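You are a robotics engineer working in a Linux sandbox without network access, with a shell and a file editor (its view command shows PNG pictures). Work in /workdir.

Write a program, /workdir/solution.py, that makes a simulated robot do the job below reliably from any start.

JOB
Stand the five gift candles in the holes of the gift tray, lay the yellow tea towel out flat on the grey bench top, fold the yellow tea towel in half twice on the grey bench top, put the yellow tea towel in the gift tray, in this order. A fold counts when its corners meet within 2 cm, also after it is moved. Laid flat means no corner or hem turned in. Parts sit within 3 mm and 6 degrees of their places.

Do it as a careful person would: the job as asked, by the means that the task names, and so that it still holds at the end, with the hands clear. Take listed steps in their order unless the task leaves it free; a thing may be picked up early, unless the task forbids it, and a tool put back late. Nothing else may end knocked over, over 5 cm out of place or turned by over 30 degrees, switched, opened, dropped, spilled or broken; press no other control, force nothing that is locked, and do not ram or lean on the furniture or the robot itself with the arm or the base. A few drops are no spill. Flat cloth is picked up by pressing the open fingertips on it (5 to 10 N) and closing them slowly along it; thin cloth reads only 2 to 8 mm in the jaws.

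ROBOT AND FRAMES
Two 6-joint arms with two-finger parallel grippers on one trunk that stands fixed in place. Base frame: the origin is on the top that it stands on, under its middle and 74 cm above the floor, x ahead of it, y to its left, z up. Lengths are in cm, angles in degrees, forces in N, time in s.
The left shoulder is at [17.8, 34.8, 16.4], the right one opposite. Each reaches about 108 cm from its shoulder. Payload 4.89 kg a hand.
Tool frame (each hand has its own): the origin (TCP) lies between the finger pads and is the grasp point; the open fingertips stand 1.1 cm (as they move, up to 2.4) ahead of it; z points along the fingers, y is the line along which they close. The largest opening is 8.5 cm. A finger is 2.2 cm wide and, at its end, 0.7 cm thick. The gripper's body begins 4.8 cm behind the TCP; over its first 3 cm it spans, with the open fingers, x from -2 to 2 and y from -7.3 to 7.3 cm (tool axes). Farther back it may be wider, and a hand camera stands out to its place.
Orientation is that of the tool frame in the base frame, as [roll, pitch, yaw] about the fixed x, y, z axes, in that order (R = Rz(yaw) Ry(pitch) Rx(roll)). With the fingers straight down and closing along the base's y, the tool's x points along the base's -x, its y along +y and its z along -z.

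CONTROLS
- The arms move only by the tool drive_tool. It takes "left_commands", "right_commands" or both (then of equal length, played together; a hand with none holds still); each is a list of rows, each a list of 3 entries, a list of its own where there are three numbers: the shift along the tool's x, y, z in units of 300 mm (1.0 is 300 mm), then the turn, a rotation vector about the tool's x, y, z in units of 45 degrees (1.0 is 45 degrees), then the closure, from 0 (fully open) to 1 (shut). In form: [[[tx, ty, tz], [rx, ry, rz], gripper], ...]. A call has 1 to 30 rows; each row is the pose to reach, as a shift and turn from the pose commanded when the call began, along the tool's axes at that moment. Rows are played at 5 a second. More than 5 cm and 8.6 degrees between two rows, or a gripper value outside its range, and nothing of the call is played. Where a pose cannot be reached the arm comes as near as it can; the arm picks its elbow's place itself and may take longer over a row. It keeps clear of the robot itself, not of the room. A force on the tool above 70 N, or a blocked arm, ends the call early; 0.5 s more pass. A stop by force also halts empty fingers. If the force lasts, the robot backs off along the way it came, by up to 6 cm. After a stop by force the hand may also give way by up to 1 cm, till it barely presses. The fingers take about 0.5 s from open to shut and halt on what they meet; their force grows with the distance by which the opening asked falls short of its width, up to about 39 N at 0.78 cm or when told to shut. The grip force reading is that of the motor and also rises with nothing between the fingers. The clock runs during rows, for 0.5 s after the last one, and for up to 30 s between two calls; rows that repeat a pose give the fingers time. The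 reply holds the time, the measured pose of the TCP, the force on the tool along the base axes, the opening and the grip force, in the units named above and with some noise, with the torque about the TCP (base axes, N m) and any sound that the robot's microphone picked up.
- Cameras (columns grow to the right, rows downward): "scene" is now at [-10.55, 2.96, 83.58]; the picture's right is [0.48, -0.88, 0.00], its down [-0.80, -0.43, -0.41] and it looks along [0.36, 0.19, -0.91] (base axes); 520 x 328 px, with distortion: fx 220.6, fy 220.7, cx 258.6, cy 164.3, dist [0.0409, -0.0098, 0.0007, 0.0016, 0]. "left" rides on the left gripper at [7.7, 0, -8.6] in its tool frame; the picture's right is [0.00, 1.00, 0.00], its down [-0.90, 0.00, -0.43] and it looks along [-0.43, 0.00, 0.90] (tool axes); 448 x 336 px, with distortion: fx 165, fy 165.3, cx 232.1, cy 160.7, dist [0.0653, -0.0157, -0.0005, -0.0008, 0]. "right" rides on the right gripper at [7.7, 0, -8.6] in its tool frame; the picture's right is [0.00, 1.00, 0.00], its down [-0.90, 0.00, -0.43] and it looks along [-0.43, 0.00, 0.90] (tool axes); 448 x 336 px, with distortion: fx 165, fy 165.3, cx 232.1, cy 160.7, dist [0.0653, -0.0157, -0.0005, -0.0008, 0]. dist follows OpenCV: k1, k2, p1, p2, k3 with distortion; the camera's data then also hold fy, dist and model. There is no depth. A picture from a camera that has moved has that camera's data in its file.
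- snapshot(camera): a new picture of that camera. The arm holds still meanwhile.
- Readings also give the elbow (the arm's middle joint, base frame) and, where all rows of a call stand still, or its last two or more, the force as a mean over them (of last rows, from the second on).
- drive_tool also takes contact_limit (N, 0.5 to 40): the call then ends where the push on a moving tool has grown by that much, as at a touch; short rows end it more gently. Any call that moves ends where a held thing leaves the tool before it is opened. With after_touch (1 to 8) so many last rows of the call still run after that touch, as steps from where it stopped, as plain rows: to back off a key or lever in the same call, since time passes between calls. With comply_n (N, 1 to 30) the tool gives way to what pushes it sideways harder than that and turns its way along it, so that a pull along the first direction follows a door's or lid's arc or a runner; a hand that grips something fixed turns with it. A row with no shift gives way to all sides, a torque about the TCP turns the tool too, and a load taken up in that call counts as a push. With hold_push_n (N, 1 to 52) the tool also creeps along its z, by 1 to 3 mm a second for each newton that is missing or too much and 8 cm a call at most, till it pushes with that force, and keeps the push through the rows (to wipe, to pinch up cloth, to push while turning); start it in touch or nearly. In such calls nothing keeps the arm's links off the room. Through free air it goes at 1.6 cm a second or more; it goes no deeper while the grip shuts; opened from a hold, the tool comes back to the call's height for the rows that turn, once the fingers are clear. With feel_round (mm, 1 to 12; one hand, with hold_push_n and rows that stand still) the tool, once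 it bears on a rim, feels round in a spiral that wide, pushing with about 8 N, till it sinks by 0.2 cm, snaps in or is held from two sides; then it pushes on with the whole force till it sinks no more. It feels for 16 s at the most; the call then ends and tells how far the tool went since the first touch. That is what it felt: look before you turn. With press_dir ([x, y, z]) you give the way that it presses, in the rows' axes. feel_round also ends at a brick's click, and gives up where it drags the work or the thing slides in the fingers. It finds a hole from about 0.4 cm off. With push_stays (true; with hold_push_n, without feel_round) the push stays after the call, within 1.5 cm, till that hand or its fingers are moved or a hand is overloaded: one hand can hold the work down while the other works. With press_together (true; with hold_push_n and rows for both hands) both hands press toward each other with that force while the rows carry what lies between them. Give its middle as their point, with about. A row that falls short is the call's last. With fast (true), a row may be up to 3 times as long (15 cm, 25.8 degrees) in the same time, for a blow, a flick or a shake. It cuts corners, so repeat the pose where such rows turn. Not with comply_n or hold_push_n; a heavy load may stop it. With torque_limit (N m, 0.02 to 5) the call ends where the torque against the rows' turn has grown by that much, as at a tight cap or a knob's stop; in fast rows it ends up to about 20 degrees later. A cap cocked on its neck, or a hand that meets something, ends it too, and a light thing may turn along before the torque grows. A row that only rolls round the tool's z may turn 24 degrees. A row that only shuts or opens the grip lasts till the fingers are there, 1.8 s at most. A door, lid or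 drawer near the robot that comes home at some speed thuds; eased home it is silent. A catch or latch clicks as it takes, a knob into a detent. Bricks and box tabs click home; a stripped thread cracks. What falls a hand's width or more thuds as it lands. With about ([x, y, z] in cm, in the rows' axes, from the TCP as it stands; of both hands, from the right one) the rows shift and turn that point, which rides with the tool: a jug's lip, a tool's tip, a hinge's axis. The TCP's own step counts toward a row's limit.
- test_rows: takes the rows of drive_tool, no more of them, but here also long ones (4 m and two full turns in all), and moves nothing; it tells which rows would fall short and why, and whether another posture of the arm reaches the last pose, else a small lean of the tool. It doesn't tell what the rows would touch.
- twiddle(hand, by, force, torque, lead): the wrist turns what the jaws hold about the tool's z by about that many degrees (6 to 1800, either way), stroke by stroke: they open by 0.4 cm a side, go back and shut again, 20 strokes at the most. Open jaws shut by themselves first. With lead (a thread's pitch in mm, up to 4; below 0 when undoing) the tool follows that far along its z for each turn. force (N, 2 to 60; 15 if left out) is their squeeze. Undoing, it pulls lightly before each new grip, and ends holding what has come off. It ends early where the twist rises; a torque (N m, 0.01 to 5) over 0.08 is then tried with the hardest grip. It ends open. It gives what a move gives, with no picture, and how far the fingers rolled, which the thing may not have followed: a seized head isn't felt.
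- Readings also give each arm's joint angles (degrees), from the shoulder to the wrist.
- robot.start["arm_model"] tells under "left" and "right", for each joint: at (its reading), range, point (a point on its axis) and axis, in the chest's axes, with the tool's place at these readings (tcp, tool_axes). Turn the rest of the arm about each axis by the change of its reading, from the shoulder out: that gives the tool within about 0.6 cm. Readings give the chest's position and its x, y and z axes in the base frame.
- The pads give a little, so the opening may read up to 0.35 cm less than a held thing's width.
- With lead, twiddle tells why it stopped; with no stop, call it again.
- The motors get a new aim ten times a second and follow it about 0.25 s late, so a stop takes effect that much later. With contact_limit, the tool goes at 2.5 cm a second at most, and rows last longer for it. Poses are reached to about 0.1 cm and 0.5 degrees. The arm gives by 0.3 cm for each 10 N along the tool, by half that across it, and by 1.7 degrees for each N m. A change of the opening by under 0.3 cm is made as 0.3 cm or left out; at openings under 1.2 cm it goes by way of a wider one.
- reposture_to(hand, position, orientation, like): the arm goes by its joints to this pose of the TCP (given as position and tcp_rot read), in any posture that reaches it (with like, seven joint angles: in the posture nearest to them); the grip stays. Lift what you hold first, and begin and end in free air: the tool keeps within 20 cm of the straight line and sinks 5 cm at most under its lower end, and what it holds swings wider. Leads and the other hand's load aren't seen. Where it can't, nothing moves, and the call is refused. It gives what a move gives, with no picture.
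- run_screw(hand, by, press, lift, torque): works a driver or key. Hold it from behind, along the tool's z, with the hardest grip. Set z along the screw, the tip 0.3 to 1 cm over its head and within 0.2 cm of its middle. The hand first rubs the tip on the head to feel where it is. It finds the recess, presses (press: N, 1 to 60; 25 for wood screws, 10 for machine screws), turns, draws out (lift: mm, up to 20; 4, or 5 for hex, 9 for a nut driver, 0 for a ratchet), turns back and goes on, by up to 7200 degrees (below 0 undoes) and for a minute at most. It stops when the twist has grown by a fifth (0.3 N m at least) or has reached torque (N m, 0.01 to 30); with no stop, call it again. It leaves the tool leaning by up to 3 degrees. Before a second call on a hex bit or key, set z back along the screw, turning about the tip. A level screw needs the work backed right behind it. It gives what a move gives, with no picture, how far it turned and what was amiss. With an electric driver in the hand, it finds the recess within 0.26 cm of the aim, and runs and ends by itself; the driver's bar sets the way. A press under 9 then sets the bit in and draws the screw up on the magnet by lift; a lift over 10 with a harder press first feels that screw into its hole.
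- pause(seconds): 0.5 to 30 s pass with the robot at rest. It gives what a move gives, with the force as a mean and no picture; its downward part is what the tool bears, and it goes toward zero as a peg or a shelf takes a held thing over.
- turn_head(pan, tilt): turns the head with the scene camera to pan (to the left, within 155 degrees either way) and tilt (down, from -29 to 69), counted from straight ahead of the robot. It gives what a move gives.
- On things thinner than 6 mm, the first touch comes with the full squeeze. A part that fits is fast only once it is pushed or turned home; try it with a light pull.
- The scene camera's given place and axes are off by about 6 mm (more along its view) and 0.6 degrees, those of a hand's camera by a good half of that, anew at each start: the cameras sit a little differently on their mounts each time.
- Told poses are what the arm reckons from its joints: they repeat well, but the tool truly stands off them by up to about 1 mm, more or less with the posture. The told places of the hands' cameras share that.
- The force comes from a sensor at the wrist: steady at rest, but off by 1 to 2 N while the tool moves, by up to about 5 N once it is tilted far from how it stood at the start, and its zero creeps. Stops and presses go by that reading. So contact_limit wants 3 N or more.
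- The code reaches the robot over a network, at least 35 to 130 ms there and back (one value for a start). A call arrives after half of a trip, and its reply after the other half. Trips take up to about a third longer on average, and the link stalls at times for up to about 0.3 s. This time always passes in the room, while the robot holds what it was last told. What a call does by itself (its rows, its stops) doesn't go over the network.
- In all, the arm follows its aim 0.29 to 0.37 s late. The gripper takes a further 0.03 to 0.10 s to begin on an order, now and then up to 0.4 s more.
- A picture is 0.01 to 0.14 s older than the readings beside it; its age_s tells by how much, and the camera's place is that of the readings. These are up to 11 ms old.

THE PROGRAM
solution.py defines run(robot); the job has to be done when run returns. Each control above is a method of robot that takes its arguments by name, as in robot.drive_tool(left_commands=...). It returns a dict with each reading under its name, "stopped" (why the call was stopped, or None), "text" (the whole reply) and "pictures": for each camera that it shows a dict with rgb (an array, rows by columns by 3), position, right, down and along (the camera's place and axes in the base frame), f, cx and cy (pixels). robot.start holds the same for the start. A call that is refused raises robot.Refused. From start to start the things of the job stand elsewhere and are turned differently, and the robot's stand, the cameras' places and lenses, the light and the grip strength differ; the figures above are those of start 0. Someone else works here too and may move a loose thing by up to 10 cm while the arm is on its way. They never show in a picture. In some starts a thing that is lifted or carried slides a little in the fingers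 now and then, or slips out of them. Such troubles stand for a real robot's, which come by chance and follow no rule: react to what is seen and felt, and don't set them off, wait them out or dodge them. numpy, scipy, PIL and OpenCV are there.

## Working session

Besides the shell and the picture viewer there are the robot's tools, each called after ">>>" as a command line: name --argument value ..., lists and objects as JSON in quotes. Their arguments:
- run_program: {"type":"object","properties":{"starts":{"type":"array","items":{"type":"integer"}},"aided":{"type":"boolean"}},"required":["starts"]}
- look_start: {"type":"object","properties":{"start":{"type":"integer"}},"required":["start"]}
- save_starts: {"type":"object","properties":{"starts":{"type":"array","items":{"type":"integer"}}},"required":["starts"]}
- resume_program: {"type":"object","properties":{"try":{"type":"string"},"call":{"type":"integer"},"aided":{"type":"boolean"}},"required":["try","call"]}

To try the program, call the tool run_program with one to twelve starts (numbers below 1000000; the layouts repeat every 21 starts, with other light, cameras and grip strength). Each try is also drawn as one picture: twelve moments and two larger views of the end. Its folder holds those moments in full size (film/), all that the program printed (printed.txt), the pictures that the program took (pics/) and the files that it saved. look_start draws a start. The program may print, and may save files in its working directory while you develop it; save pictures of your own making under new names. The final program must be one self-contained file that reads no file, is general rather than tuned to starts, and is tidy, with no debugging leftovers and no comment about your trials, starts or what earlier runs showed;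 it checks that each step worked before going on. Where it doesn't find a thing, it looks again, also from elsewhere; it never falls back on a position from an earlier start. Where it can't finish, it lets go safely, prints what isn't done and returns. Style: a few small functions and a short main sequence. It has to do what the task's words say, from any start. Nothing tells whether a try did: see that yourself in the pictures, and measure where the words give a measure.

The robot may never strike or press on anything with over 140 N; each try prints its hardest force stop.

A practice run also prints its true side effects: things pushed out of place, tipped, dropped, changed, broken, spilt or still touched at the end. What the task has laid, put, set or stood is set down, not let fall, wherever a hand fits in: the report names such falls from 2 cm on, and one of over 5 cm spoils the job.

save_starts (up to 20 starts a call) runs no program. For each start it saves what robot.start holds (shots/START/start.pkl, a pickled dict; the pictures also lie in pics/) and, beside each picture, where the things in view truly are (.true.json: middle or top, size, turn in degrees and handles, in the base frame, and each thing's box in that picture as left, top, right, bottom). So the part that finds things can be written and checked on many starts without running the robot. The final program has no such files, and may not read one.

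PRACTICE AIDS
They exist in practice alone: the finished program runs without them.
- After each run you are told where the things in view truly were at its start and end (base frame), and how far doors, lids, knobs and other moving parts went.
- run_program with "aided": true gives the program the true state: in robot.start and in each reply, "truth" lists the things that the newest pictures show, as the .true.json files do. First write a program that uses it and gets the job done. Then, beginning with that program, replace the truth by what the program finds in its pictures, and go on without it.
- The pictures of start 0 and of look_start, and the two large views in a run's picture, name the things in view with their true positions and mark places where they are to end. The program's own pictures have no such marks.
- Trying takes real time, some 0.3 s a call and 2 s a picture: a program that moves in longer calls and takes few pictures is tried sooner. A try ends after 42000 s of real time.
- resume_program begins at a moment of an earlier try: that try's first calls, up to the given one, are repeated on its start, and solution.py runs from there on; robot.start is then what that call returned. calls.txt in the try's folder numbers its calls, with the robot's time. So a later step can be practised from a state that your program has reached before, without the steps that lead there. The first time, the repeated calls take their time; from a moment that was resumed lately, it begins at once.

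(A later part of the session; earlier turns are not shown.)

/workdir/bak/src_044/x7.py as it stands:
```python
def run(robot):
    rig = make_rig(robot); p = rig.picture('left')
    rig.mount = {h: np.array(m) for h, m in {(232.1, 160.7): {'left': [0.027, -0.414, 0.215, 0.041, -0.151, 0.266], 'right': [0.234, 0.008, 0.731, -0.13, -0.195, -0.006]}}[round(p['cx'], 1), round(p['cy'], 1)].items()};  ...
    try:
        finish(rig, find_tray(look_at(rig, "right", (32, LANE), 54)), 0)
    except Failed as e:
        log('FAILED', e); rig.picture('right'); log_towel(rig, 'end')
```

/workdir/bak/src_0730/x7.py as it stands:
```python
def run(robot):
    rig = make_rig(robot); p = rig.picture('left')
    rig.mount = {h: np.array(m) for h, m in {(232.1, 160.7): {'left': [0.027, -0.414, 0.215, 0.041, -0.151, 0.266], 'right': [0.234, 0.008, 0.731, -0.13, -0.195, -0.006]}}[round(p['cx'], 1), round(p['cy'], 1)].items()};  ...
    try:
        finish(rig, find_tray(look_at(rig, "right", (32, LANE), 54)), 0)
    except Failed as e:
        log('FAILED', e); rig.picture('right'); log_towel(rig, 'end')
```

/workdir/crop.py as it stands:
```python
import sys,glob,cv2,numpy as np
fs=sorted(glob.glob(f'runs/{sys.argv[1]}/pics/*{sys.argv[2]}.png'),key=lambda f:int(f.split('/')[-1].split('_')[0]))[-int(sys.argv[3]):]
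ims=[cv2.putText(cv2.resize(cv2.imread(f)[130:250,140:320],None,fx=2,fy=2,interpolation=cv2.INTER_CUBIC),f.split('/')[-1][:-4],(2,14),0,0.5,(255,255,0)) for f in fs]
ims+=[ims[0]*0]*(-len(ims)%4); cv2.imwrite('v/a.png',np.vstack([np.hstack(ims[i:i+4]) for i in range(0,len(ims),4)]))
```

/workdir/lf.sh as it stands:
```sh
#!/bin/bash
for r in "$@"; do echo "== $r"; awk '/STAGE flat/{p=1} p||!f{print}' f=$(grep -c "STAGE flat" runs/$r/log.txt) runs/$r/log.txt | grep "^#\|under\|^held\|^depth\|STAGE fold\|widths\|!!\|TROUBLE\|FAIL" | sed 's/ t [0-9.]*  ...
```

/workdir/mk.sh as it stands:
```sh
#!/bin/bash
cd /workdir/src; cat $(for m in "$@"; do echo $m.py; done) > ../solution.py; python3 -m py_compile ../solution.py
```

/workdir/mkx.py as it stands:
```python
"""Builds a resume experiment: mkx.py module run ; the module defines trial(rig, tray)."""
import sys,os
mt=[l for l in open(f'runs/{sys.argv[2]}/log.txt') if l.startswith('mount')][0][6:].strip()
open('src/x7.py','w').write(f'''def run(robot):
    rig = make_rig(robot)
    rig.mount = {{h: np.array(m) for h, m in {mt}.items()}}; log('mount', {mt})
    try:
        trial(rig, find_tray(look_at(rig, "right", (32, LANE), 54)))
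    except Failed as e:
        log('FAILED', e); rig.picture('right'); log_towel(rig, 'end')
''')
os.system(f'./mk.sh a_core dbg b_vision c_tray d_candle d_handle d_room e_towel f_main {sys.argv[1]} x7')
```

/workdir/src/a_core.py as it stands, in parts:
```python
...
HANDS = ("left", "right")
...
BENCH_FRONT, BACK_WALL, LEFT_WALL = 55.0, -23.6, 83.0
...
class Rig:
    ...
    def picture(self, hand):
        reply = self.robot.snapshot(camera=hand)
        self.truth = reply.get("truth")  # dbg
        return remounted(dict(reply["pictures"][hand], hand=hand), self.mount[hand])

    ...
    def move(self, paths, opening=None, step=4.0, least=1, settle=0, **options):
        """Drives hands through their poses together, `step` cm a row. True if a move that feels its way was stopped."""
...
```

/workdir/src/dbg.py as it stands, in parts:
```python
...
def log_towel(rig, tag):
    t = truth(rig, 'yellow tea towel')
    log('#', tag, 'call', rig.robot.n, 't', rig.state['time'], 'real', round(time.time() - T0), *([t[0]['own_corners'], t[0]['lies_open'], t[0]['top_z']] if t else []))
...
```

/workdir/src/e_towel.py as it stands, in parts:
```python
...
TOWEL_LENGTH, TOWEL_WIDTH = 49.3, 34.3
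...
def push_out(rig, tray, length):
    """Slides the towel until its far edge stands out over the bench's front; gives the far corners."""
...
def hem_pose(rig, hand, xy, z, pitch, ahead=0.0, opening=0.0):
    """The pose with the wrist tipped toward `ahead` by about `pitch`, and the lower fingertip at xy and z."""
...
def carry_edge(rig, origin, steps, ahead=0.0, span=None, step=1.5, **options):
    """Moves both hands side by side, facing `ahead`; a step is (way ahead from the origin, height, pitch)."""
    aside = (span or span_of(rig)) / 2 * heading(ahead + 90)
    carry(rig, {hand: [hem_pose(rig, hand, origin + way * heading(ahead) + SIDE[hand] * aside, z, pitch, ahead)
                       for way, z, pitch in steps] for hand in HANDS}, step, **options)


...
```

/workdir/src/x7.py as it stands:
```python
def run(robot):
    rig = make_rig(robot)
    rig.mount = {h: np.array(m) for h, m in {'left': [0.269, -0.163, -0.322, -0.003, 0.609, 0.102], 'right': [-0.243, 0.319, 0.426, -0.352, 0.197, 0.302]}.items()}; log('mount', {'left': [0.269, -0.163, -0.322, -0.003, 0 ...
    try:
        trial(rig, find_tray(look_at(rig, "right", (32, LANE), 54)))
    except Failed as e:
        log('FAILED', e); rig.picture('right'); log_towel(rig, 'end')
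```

```bash
cd /workdir; ./lf.sh 051_start115; python3 mkx.py y2 044_start107
```

```text
== 051_start115
survey 5 7.1,1.5,1.4 | 6.4,-32.5,1.1 | 55.3,-34.0,0.1 | 55.6,0.0,1.4 ^1.4
survey 13 8.9,0.5,1.4 | 9.0,-33.5,1.1 | 57.5,-34.0,-0.1 | 57.4,0.1,1.4 ^1.4
widths [0.17,0.17]
held 1.66
carry 19 54.2,-0.2,0.1 | 53.2,-34.3,0.1 | 41.2,-33.5,45.2 | 40.3,-3.1,41.6 ^45.2
depth [-2.1] [1.5]
under [53.2  -0.22] [ 50.4 -34.4]
carry 24 51.4,-0.2,0.1 | 49.7,-34.3,0.2 | 41.0,-32.9,11.5 | 41.6,-2.5,8.3 ^11.5
depth [-2.] [1.5]
under [51.58 -0.4 ] [ 49.8 -34.2]
carry 28 51.4,-0.2,0.1 | 49.7,-34.3,0.2 | 49.6,-33.8,2.4 | 48.1,-3.2,1.5 ^2.4
depth [ 0.1 -1.4] [0.2 1.6]
slip_out 30 51.4,-0.2,0.1 | 49.7,-34.3,0.2 | 48.8,-34.1,2.2 | 48.3,-1.8,2.5 ^2.5
slip_out 32 51.4,-0.2,0.1 | 49.7,-34.4,0.1 | 49.7,-34.2,0.3 | 49.2,-2.1,2.6 ^2.6
slip_out 34 51.4,-0.2,0.1 | 49.7,-34.4,0.1 | 49.7,-34.2,0.3 | 49.2,-2.1,2.6 ^2.6
survey 37 51.4,-0.2,0.1 | 49.7,-34.4,0.1 | 49.7,-34.2,0.3 | 49.2,-2.1,2.6 ^2.6
STAGE fold 37 [0.3 3.8] 2.6 [38.7,-16.6,0.2]
survey 46 55.5,-24.8,0.1 | 20.9,-25.5,0.1 | 20.9,-25.4,0.3 | 53.4,-23.0,2.6 ^2.6
survey 54 57.6,-24.7,-0.6 | 23.1,-25.4,0.1 | 23.2,-25.2,0.3 | 55.9,-22.9,2.5 ^2.5
widths [0.24,0.29]
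held 1.76
carry 60 43.4,-24.9,29.9 | 54.8,-25.6,0.8 | 55.1,-25.0,0.1 | 43.4,-22.0,27.3 ^30.0
depth [] [ 1.4 -1.2]
under [57.8  -1.42] [ 54.58 -25.6 ]
carry 64 41.0,-25.4,30.0 | 51.1,-25.5,0.8 | 51.4,-24.9,0.1 | 40.9,-22.5,27.4 ^30.0
depth [] [ 1.4 -1.2]
under [51.2 -1. ] [ 51.4 -25.6]
carry 68 41.7,-25.4,11.3 | 51.0,-25.4,0.9 | 51.3,-24.9,0.1 | 41.0,-22.6,9.0 ^11.4
depth [] [ 1.3 -1. ]
under [51.18 -1.4 ] [ 51.2 -25.6]
carry 72 50.7,-25.4,2.3 | 51.2,-25.5,0.5 | 51.6,-24.9,0.1 | 48.9,-22.7,1.1 ^2.3
depth [] [ 1.3  0.6  0.6 -0.8]
slip_out 74 50.5,-25.3,2.5 | 51.2,-25.5,0.7 | 51.6,-24.9,0.1 | 48.1,-23.1,2.0 ^2.6
slip_out 76 51.2,-25.5,0.5 | 51.2,-25.5,0.3 | 51.6,-24.9,0.1 | 48.9,-23.1,1.7 ^1.8
slip_out 78 51.2,-25.5,0.5 | 51.2,-25.5,0.3 | 51.6,-24.9,0.1 | 48.9,-23.1,1.7 ^1.8
survey 81 51.2,-25.5,0.5 | 51.2,-25.5,0.3 | 51.6,-24.9,0.1 | 48.9,-23.1,1.7 ^1.8
STAGE fold 81 [0.2 0.7 0.8 3.5 3.6 3.6] 1.8 [43.1,-13.4,0.4]
survey 84 51.2,-25.5,0.5 | 51.2,-25.5,0.3 | 51.6,-24.9,0.1 | 48.9,-23.1,1.7 ^1.8
survey 92 57.4,-25.5,0.3 | 57.4,-25.5,0.1 | 57.6,-24.9,-0.6 | 55.0,-23.2,1.7 ^1.8
widths [0.41,0.48]
carry 98 42.6,-8.8,24.8 | 42.7,-8.7,24.7 | 42.9,-8.2,24.8 | 41.4,-6.7,22.8 ^24.8
depth [] [ 1.4  1.4  1.5 -0.9]
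carry 101 37.2,9.2,3.3 | 37.2,9.3,3.2 | 37.4,9.8,3.3 | 36.0,11.2,1.5 ^3.4
depth [] [ 1.4  1.3  1.5 -0.8]
   !!  1 (left hand): the force on the tool passed its limit at 70 N (the readings are from after the stop); the commanded pose is now the measured one
FAILED  1 (left hand): the force on the tool passed its limit at 70 N (the readings are from after the stop); the commanded pose is now the measured one
end 103 37.6,9.2,3.7 | 37.6,9.3,3.4 | 37.7,9.9,3.5 | 35.9,11.1,1.7 ^3.7
```

>>> resume_program --try "044_start107" --call 372 --aided true

```text
start 107: the program ran to its end; ended at 1070 s after 98 calls; force stops 0; side effects: none; picture: runs/052_start107/film.png
truly, at the start (base frame, cm): gift tray middle [30.7, 19.1, 1.5], turned -105.0 degrees; gift candle middle [50.9, 45.2, 3.5], turned 90.0 degrees; gift candle middle [44.1, 45.1, 3.5], turned 90.0 degrees; gift candle middle [37.3, 45.1, 3.5], turned 90.0 degrees; gift candle middle [30.1, 53.2, 1.9], turned -1.0 degrees; gift candle middle [23.7, 45.0, 3.5], turned 90.0 degrees; yellow tea towel middle [41.7, -6.7, 2.3], its own corners [[31.6, -13.7, 0.1], [36.7, -5.9, 0.1], [41.2, -0.9, 3.3], [57.3, -9.4, -0.8]], 22% lying open; grey bench top top [15.7, -10.4, 0.0], turned -90.0 degrees; gift tray top [31.5, 21.9, 0.5], turned -105.0 degrees; green t-shirt middle [15.7, 69.3, 3.6], its own corners (two of the hem, then the upper outer ends) [[23.6, 69.0, 0.3], [16.1, 67.1, 0.2], [13.8, 79.3, 0.1], [21.6, 62.2, 0.3]], the middle of its top edge [6.3, 74.6, 0.2], 18% lying open; candle board middle [37.3, 45.1, 0.5], turned 90.0 degrees
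truly, at the end (base frame, cm): gift tray middle [34.4, 19.8, 1.5], turned -91.0 degrees; gift candle middle [34.2, 8.3, 3.1], turned -17.0 degrees; gift candle middle [28.0, 8.4, 3.1], turned -28.0 degrees; gift candle middle [40.4, 8.2, 3.1], turned -40.0 degrees; gift candle middle [21.8, 8.4, 3.1], turned -47.0 degrees; gift candle middle [46.7, 8.1, 3.1], turned -86.0 degrees; yellow tea towel middle [34.0, 23.6, 0.8], its own corners [[22.4, 15.9, 1.3], [21.9, 15.4, 0.6], [22.2, 15.3, 0.8], [22.5, 15.5, 1.0]], 26% lying open; grey bench top top [15.7, -10.4, 0.0], turned -90.0 degrees; gift tray top [34.4, 22.7, 0.5], turned -91.0 degrees; tealight pack middle [49.2, -46.8, 1.0], turned 93.0 degrees; birthday candle pack middle [41.4, -46.8, 0.9], turned 93.0 degrees; green mailer right inner wall middle [39.5, -58.6, 0.2], turned to 0.0 degrees (shut 90.0, open 0.0); green mailer right wall top middle [39.5, -62.1, 0.2], turned to 0.0 degrees (shut 90.0, open 0.0); matchbox middle [33.8, -46.8, 0.8], turned 93.0 degrees; green mailer right front ear middle [48.6, -66.7, 0.2], turned to -0.0 degrees (shut 90.0, open 0.0); green mailer right outer wall middle [39.5, -65.7, 0.2], turned to -0.0 degrees (shut 90.0, open 0.0)
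truly, parts that move: green mailer right inner wall turns from 90 (shut) to 0 (open) degrees: 0 at the start, 0 to 0 on the way, 0 at the end; green mailer right wall top turns from 90 (shut) to 0 (open) degrees: 0 at the start, 0 to 0 on the way, 0 at the end; green mailer right front ear turns from 90 (shut) to 0 (open) degrees: -0 at the start, -0 to -0 on the way, -0 at the end; green mailer right outer wall turns from 90 (shut) to 0 (open) degrees: -0 at the start, -0 to -0 on the way, -0 at the end; green mailer right back ear turns from 90 (shut) to 0 (open) degrees: 0 at the start, 0 to 0 on the way, 0 at the end; green mailer right lid wing turns from 90 (shut) to 0 (open) degrees: 0 at the start, 0 to 0 on the way, 0 at the end; green mailer back wall turns from 90 (shut) to 0 (open) degrees: -0 at the start, -0 to -0 on the way, -0 at the end
```

```bash
cd /workdir; ./lf.sh 052_start107 | grep -v "^under"
```

```text
== 052_start107
survey 5 56.9,1.1,-1.2 | 56.8,-33.1,-1.5 | 8.2,-33.0,0.3 | 8.1,1.2,0.1 ^0.6
widths [0.16,0.16]
held 1.05
carry 11 41.2,0.9,46.0 | 41.1,-32.2,46.0 | 50.2,-32.6,0.1 | 49.4,1.5,0.1 ^46.0
depth [1.7] [1.8]
carry 16 40.4,1.0,11.6 | 40.4,-32.2,11.7 | 48.7,-32.8,0.1 | 48.8,1.3,0.5 ^11.7
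depth [1.7] [1.8]
carry 20 49.2,1.0,2.5 | 49.2,-32.3,2.5 | 48.8,-32.9,0.1 | 48.9,1.4,0.4 ^2.5
depth [1.8 0.2] [1.9 0. ]
slip_out 22 48.8,1.1,2.4 | 48.8,-32.4,2.3 | 48.8,-32.9,0.1 | 48.9,1.4,0.5 ^2.4
slip_out 24 49.4,1.3,0.3 | 49.2,-32.7,0.2 | 48.7,-32.9,0.1 | 48.9,1.4,0.1 ^0.8
slip_out 26 49.4,1.3,0.3 | 49.2,-32.7,0.2 | 48.7,-32.9,0.1 | 48.9,1.4,0.1 ^0.8
survey 29 49.4,1.3,0.3 | 49.2,-32.7,0.2 | 48.7,-32.9,0.1 | 48.9,1.4,0.1 ^0.8
STAGE fold 29 [0.5 0.5] 0.8 [37.2,-15.7,0.2]
survey 38 55.3,-25.3,0.3 | 21.0,-25.3,0.1 | 20.7,-24.8,0.1 | 55.4,-24.8,0.1 ^0.8
survey 46 57.5,-25.2,0.3 | 23.2,-24.9,0.1 | 22.9,-24.4,0.1 | 57.5,-24.8,-0.3 ^0.7
widths [0.24,0.24]
held 2.05
carry 52 43.6,-24.6,29.7 | 53.0,-25.2,0.1 | 53.2,-25.2,0.3 | 43.7,-24.4,29.9 ^30.0
depth [] [1.5 1.7]
carry 56 42.7,-24.3,11.5 | 52.2,-25.1,0.2 | 52.4,-25.0,0.4 | 42.8,-24.1,11.6 ^11.8
depth [] [1.6 1.7]
carry 60 52.0,-24.6,2.6 | 52.2,-25.1,0.2 | 52.4,-25.0,0.4 | 52.0,-24.4,2.4 ^2.7
depth [] [1.8 0.4 0.6 1.6]
slip_out 62 51.4,-24.8,2.6 | 52.2,-25.1,0.2 | 52.4,-25.0,0.5 | 51.7,-24.5,2.4 ^2.7
slip_out 64 52.1,-24.9,0.8 | 52.2,-25.1,0.1 | 52.4,-25.0,0.3 | 52.3,-24.7,0.4 ^1.7
slip_out 66 52.1,-24.9,0.8 | 52.2,-25.1,0.1 | 52.4,-25.0,0.3 | 52.3,-24.7,0.4 ^1.7
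survey 69 52.1,-24.9,0.8 | 52.2,-25.1,0.1 | 52.4,-25.0,0.3 | 52.3,-24.7,0.4 ^1.7
STAGE fold 69 [0.3 0.3 0.5 0.5 0.6 0.7] 1.7 [44.2,-13.0,0.4]
survey 72 52.1,-24.9,0.8 | 52.2,-25.1,0.1 | 52.4,-25.0,0.3 | 52.3,-24.7,0.4 ^1.7
survey 80 57.4,-24.9,0.8 | 57.5,-25.1,0.1 | 57.7,-25.0,0.2 | 57.6,-24.7,0.4 ^1.7
widths [0.48,0.48]
carry 86 34.1,-5.9,24.6 | 34.0,-6.2,24.4 | 34.1,-6.1,24.6 | 34.4,-5.9,24.8 ^24.8
depth [] [1.6 1.5 1.7 1.9]
carry 89 22.7,17.1,3.2 | 22.3,16.8,3.0 | 22.6,16.9,3.2 | 22.9,16.8,3.4 ^3.4
depth [] [1.5 1.5 1.6 1.8]
slip_out 91 22.9,17.7,3.9 | 22.4,17.4,3.4 | 22.7,17.5,3.7 | 23.0,17.5,3.9 ^3.9
slip_out 93 22.4,15.9,1.3 | 21.9,15.4,0.6 | 22.2,15.3,0.8 | 22.5,15.5,1.0 ^2.2
slip_out 95 22.4,15.9,1.3 | 21.9,15.4,0.6 | 22.2,15.3,0.8 | 22.5,15.5,1.0 ^2.2
STAGE fold 98 [0.4 0.4 0.5 0.7 0.8 1. ] 2.2 [34.0,23.6,0.8]
```

```bash
cd /workdir && grep " \. " runs/051_start115/log.txt | tail -6 | cut -c1-140; for s in 113 115 124; do echo $s; grep -B3 "^# slip_out\|^# carry" runs/044_start$s/log.txt | grep " \. " | tail -8 | cut -c1-140; done; cat > src/y1.py <<'EOF'
def trial(rig, tray):
    ys = push_out(rig, tray, TOWEL_LENGTH)[:, 1] + (-2.6, 2.6)
    def poses(*places, opening=7):
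        return {hand: [hem_pose(rig, hand, (BENCH_FRONT + out, y), z, 58, 0, opening) for out, z in places] for hand, y in zip(HANDS, ys)}
    def see(tag): rig.picture('left'); log_towel(rig, tag)
    way_in = (2, 9), (5.5, 2), (5.5, -3.3), (1.5, -3.3), (1.1, -2), (1.4, -0.4), (1.3, 0.5), (0.9, 1.6)
    rig.move(poses(*way_in[:3]), 7, settle=2); see('out')
    for w in way_in[3:]:
        rig.move(poses(w), step=0.6); see(str(w))
    for o in (4, 2.5, 1.3, 0):
        rig.move(poses((0.5 + 0.4 * o / 7, 1.55), opening=o), o, least=4); see(f'open{o}')
    carry_edge(rig, (BENCH_FRONT, ys.mean()), [(1.5, 6, 40)], step=1.5)
EOF
python3 mkx.py y1 044_start115
```

```text
   . 99 t=1231.1 left [ 30.25  30.74  14.12  30.1    0.01 -89.77] F [0.6, -0.3, 1.3] w 0.41 40.7
   . 99 t=1231.1 right [30.3  11.02 14.06 30.1   0.41 90.57] F [0.0, 0.1, 0.2] w 0.43 11.5
   . 100 t=1234.0 left [ 37.76  30.79   4.12  29.1   -0.22 -89.82] F [0.1, -0.4, 4.7] w 0.43 40.3
   . 100 t=1234.0 right [37.84 11.21  4.1  29.7   0.17 90.53] F [-3.4, 4.1, 14.7] w 0.41 34.4
   . 102 t=1234.8 left [ 37.75  30.81   4.01  28.7   -0.22 -89.82] F [0.1, -1.2, 1.9] w 0.55 3.9
   . 102 t=1234.8 right [37.79 11.19  4.11 29.9   0.13 90.65] F [0.3, 0.2, 0.7] w 0.79 0.2
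113
   . 412 t=997.5 left [ 39.01  30.78   3.77  29.5   -0.15 -90.3 ] F [-0.2, -0.8, 3.9] w 0.41 37.1
   . 412 t=997.5 right [38.78 11.16  3.78 29.4   0.31 89.8 ] F [-3.3, 0.0, 7.4] w 0.44 36.4
   . 414 t=999.2 left [ 37.69  30.82   4.31  29.6    0.13 -90.15] F [1.4, -1.0, -1.2] w 3.04 0.0
   . 414 t=999.2 right [37.47 11.05  4.27 29.9  -0.18 90.05] F [0.8, -0.6, 1.0] w 2.99 0.1
   . 416 t=1001.0 left [ 39.64  30.78   5.38  29.7    0.13 -90.15] F [0.8, -0.9, -0.9] w 3.04 0.1
   . 416 t=1001.0 right [39.46 11.17  5.51 29.3  -0.26 89.5 ] F [0.6, -1.1, 1.8] w 2.99 0.0
   . 418 t=1003.4 left [ 40.1   30.71  13.42  29.5   -0.23 -90.05] F [0.9, -1.0, -1.4] w 3.04 0.1
   . 418 t=1003.4 right [39.89 11.21 13.35 29.3   0.05 90.1 ] F [-0.1, -0.9, 1.6] w 2.99 0.1
115
   . 509 t=1225.6 left [ 37.25  30.73   3.94  29.7   -0.09 -89.97] F [0.3, -0.8, 6.4] w 0.43 40.7
   . 509 t=1225.6 right [37.24 11.1   4.02 30.2   0.12 90.43] F [-2.4, 0.1, 8.8] w 0.43 40.2
   . 511 t=1227.2 left [ 35.95  30.73   4.41  30.     0.09 -90.03] F [1.3, -0.4, 0.9] w 3.0 0.1
   . 511 t=1227.2 right [35.84 11.12  4.38 30.1  -0.05 89.9 ] F [0.5, -0.1, 0.4] w 3.05 0.1
   . 513 t=1228.8 left [ 37.87  30.69   5.54  30.     0.09 -90.03] F [0.8, -0.2, 0.8] w 2.95 0.1
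   . 513 t=1228.8 right [37.87 11.07  5.68 30.5   0.34 90.25] F [0.1, 0.1, 0.5] w 3.05 0.0
   . 515 t=1231.1 left [ 38.34  30.83  13.69  29.8    0.3  -89.63] F [1.1, -0.6, 0.6] w 2.95 0.2
   . 515 t=1231.1 right [38.43 11.09 13.76 30.    0.01 90.23] F [0.0, 0.0, 0.0] w 3.05 0.1
124
   . 370 t=854.9 left [ 36.96  30.8    3.99  30.6   -0.   -90.  ] F [-1.6, 0.0, 9.3] w 0.4 43.3
   . 370 t=854.9 right [37.09 11.5   3.97 30.3  -0.17 90.28] F [-0.3, 0.4, 5.6] w 0.43 43.2
   . 372 t=856.5 left [ 35.56  30.81   4.48  30.1   -0.27 -89.92] F [1.2, -0.5, 1.7] w 3.04 0.0
   . 372 t=856.5 right [35.71 11.51  4.48 29.9   0.2  90.17] F [-0.5, 0.3, -0.8] w 3.0 0.1
   . 374 t=858.2 left [ 37.72  30.79   5.7   30.6    0.18 -89.47] F [0.2, 0.3, 2.3] w 3.04 0.0
   . 374 t=858.2 right [37.73 11.46  5.63 30.    0.1  90.2 ] F [-1.0, 0.3, -0.9] w 3.0 0.0
   . 376 t=860.4 left [ 38.02  30.82  13.68  30.4   -0.09 -89.97] F [0.8, 0.2, 1.0] w 3.04 0.0
   . 376 t=860.4 right [38.26 11.55 13.69 30.6   0.02 90.23] F [-0.5, 0.3, -1.0] w 3.0 0.1
```

>>> resume_program --try "044_start115" --call 415 --aided true

```text
start 115: the program ran to its end; ended at 1051 s after 35 calls; force stops 0; side effects: gs towel is still touched; picture: runs/053_start115/film.png
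truly, at the start (base frame, cm): gift tray middle [26.8, 16.3, 1.5], turned 12.0 degrees; gift candle middle [48.6, 44.0, 3.5], turned 86.0 degrees; gift candle middle [41.8, 52.4, 1.9], turned -7.0 degrees; gift candle middle [37.2, 38.1, 3.0], turned -165.0 degrees; gift candle middle [30.1, 42.2, 3.5], turned -142.0 degrees; gift candle middle [17.5, 56.4, 1.9], turned -115.0 degrees; yellow tea towel middle [40.4, -10.0, 2.1], its own corners [[28.6, -13.4, 0.1], [36.1, -7.0, 0.1], [37.3, -2.3, 0.1], [55.2, -20.2, 0.1]], 25% lying open; grey bench top top [15.7, -10.4, 0.0], turned -90.0 degrees; gift tray top [23.9, 15.7, 0.5], turned 12.0 degrees; green t-shirt middle [15.7, 69.3, 3.6], its own corners (two of the hem, then the upper outer ends) [[23.6, 69.0, 0.3], [16.1, 67.1, 0.2], [13.8, 79.3, 0.1], [21.6, 62.2, 0.3]], the middle of its top edge [6.3, 74.6, 0.2], 18% lying open
truly, at the end (base frame, cm): gift tray middle [33.9, 21.0, 1.5], turned 0.0 degrees; gift candle middle [45.4, 21.1, 3.1], turned 28.0 degrees; gift candle middle [45.4, 14.8, 3.1], turned 92.0 degrees; gift candle middle [45.4, 8.6, 3.1], turned -67.0 degrees; yellow tea towel middle [33.7, -17.0, 0.5], its own corners [[9.4, 0.0, 1.4], [9.6, -33.9, 1.2], [57.5, -33.5, 7.3], [58.1, -0.4, 0.9]], 99% lying open; grey bench top top [15.7, -10.4, 0.0], turned -90.0 degrees; gift tray top [31.0, 21.0, 0.5], turned 0.0 degrees; tealight pack middle [49.2, -46.8, 1.0], turned 93.0 degrees; birthday candle pack middle [41.4, -46.8, 0.9], turned 93.0 degrees; matchbox middle [33.8, -46.8, 0.8], turned 93.0 degrees; green mailer right inner wall middle [39.5, -58.6, 0.2], turned to 0.0 degrees (shut 90.0, open 0.0); green mailer right wall top middle [39.5, -62.1, 0.2], turned to 0.0 degrees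 (shut 90.0, open 0.0); green mailer right outer wall middle [39.5, -65.7, 0.2], turned to -0.0 degrees (shut 90.0, open 0.0)
truly, parts that move: green mailer right inner wall turns from 90 (shut) to 0 (open) degrees: 0 at the start, 0 to 0 on the way, 0 at the end; green mailer right wall top turns from 90 (shut) to 0 (open) degrees: 0 at the start, 0 to 0 on the way, 0 at the end; green mailer right outer wall turns from 90 (shut) to 0 (open) degrees: -0 at the start, -0 to -0 on the way, -0 at the end; green mailer right front ear turns from 90 (shut) to 0 (open) degrees: -0 at the start, -0 to -0 on the way, -0 at the end
```

```bash
cd /workdir; ./lf.sh 053_start115 | sed 's/ [^ ]* | [^ ]* | [^ ]* |//'; grep " \. .*left" runs/053_start115/log.txt | tail -5 | cut -c1-140; python3 crop.py 053_start115 left 8
```

```text
== 053_start115
survey 5 55.6,0.0,1.4 ^1.4
survey 13 57.3,0.1,1.4 ^1.4
out 15 57.3,0.1,1.4 ^1.4
(1.5,-3.3) 17 57.3,0.1,1.4 ^1.4
(1.1,-2) 19 57.3,0.1,1.4 ^1.4
(1.4,-0.4) 21 57.3,0.1,1.4 ^1.4
(1.3,0.5) 23 56.7,0.1,2.0 ^2.0
(0.9,1.6) 25 55.0,-0.5,2.8 ^2.8
open4 27 54.8,-0.5,2.6 ^2.8
open2.5 29 54.4,-0.8,2.6 ^2.6
open1.3 31 54.4,-0.7,2.6 ^2.8
open0 33 54.5,-0.6,2.5 ^2.5
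FAILED the towel is not in the fingers
end 35 58.1,-0.4,0.9 ^7.3
   . 26 t=1043.9 left [ 56.58  -2.37   4.39  58.2   -0.29 -89.93] F [1.8, -0.1, 1.8] w 4.08 0.2
   . 28 t=1045.5 left [ 56.92  -2.47   3.84  57.9    0.03 -90.21] F [1.3, 0.2, 2.4] w 2.57 0.1
   . 30 t=1047.2 left [ 57.26  -2.43   3.35  58.2    0.22 -89.43] F [2.0, -0.1, 2.4] w 1.32 0.0
   . 32 t=1049.4 left [ 57.53  -2.41   2.84  57.9    0.03 -90.21] F [2.2, -0.5, 1.7] w 0.0 32.5
   . 34 t=1051.1 left [ 58.07  -2.35   7.85  39.8   -0.15 -90.06] F [1.4, 0.0, 1.1] w 0.0 33.4
```

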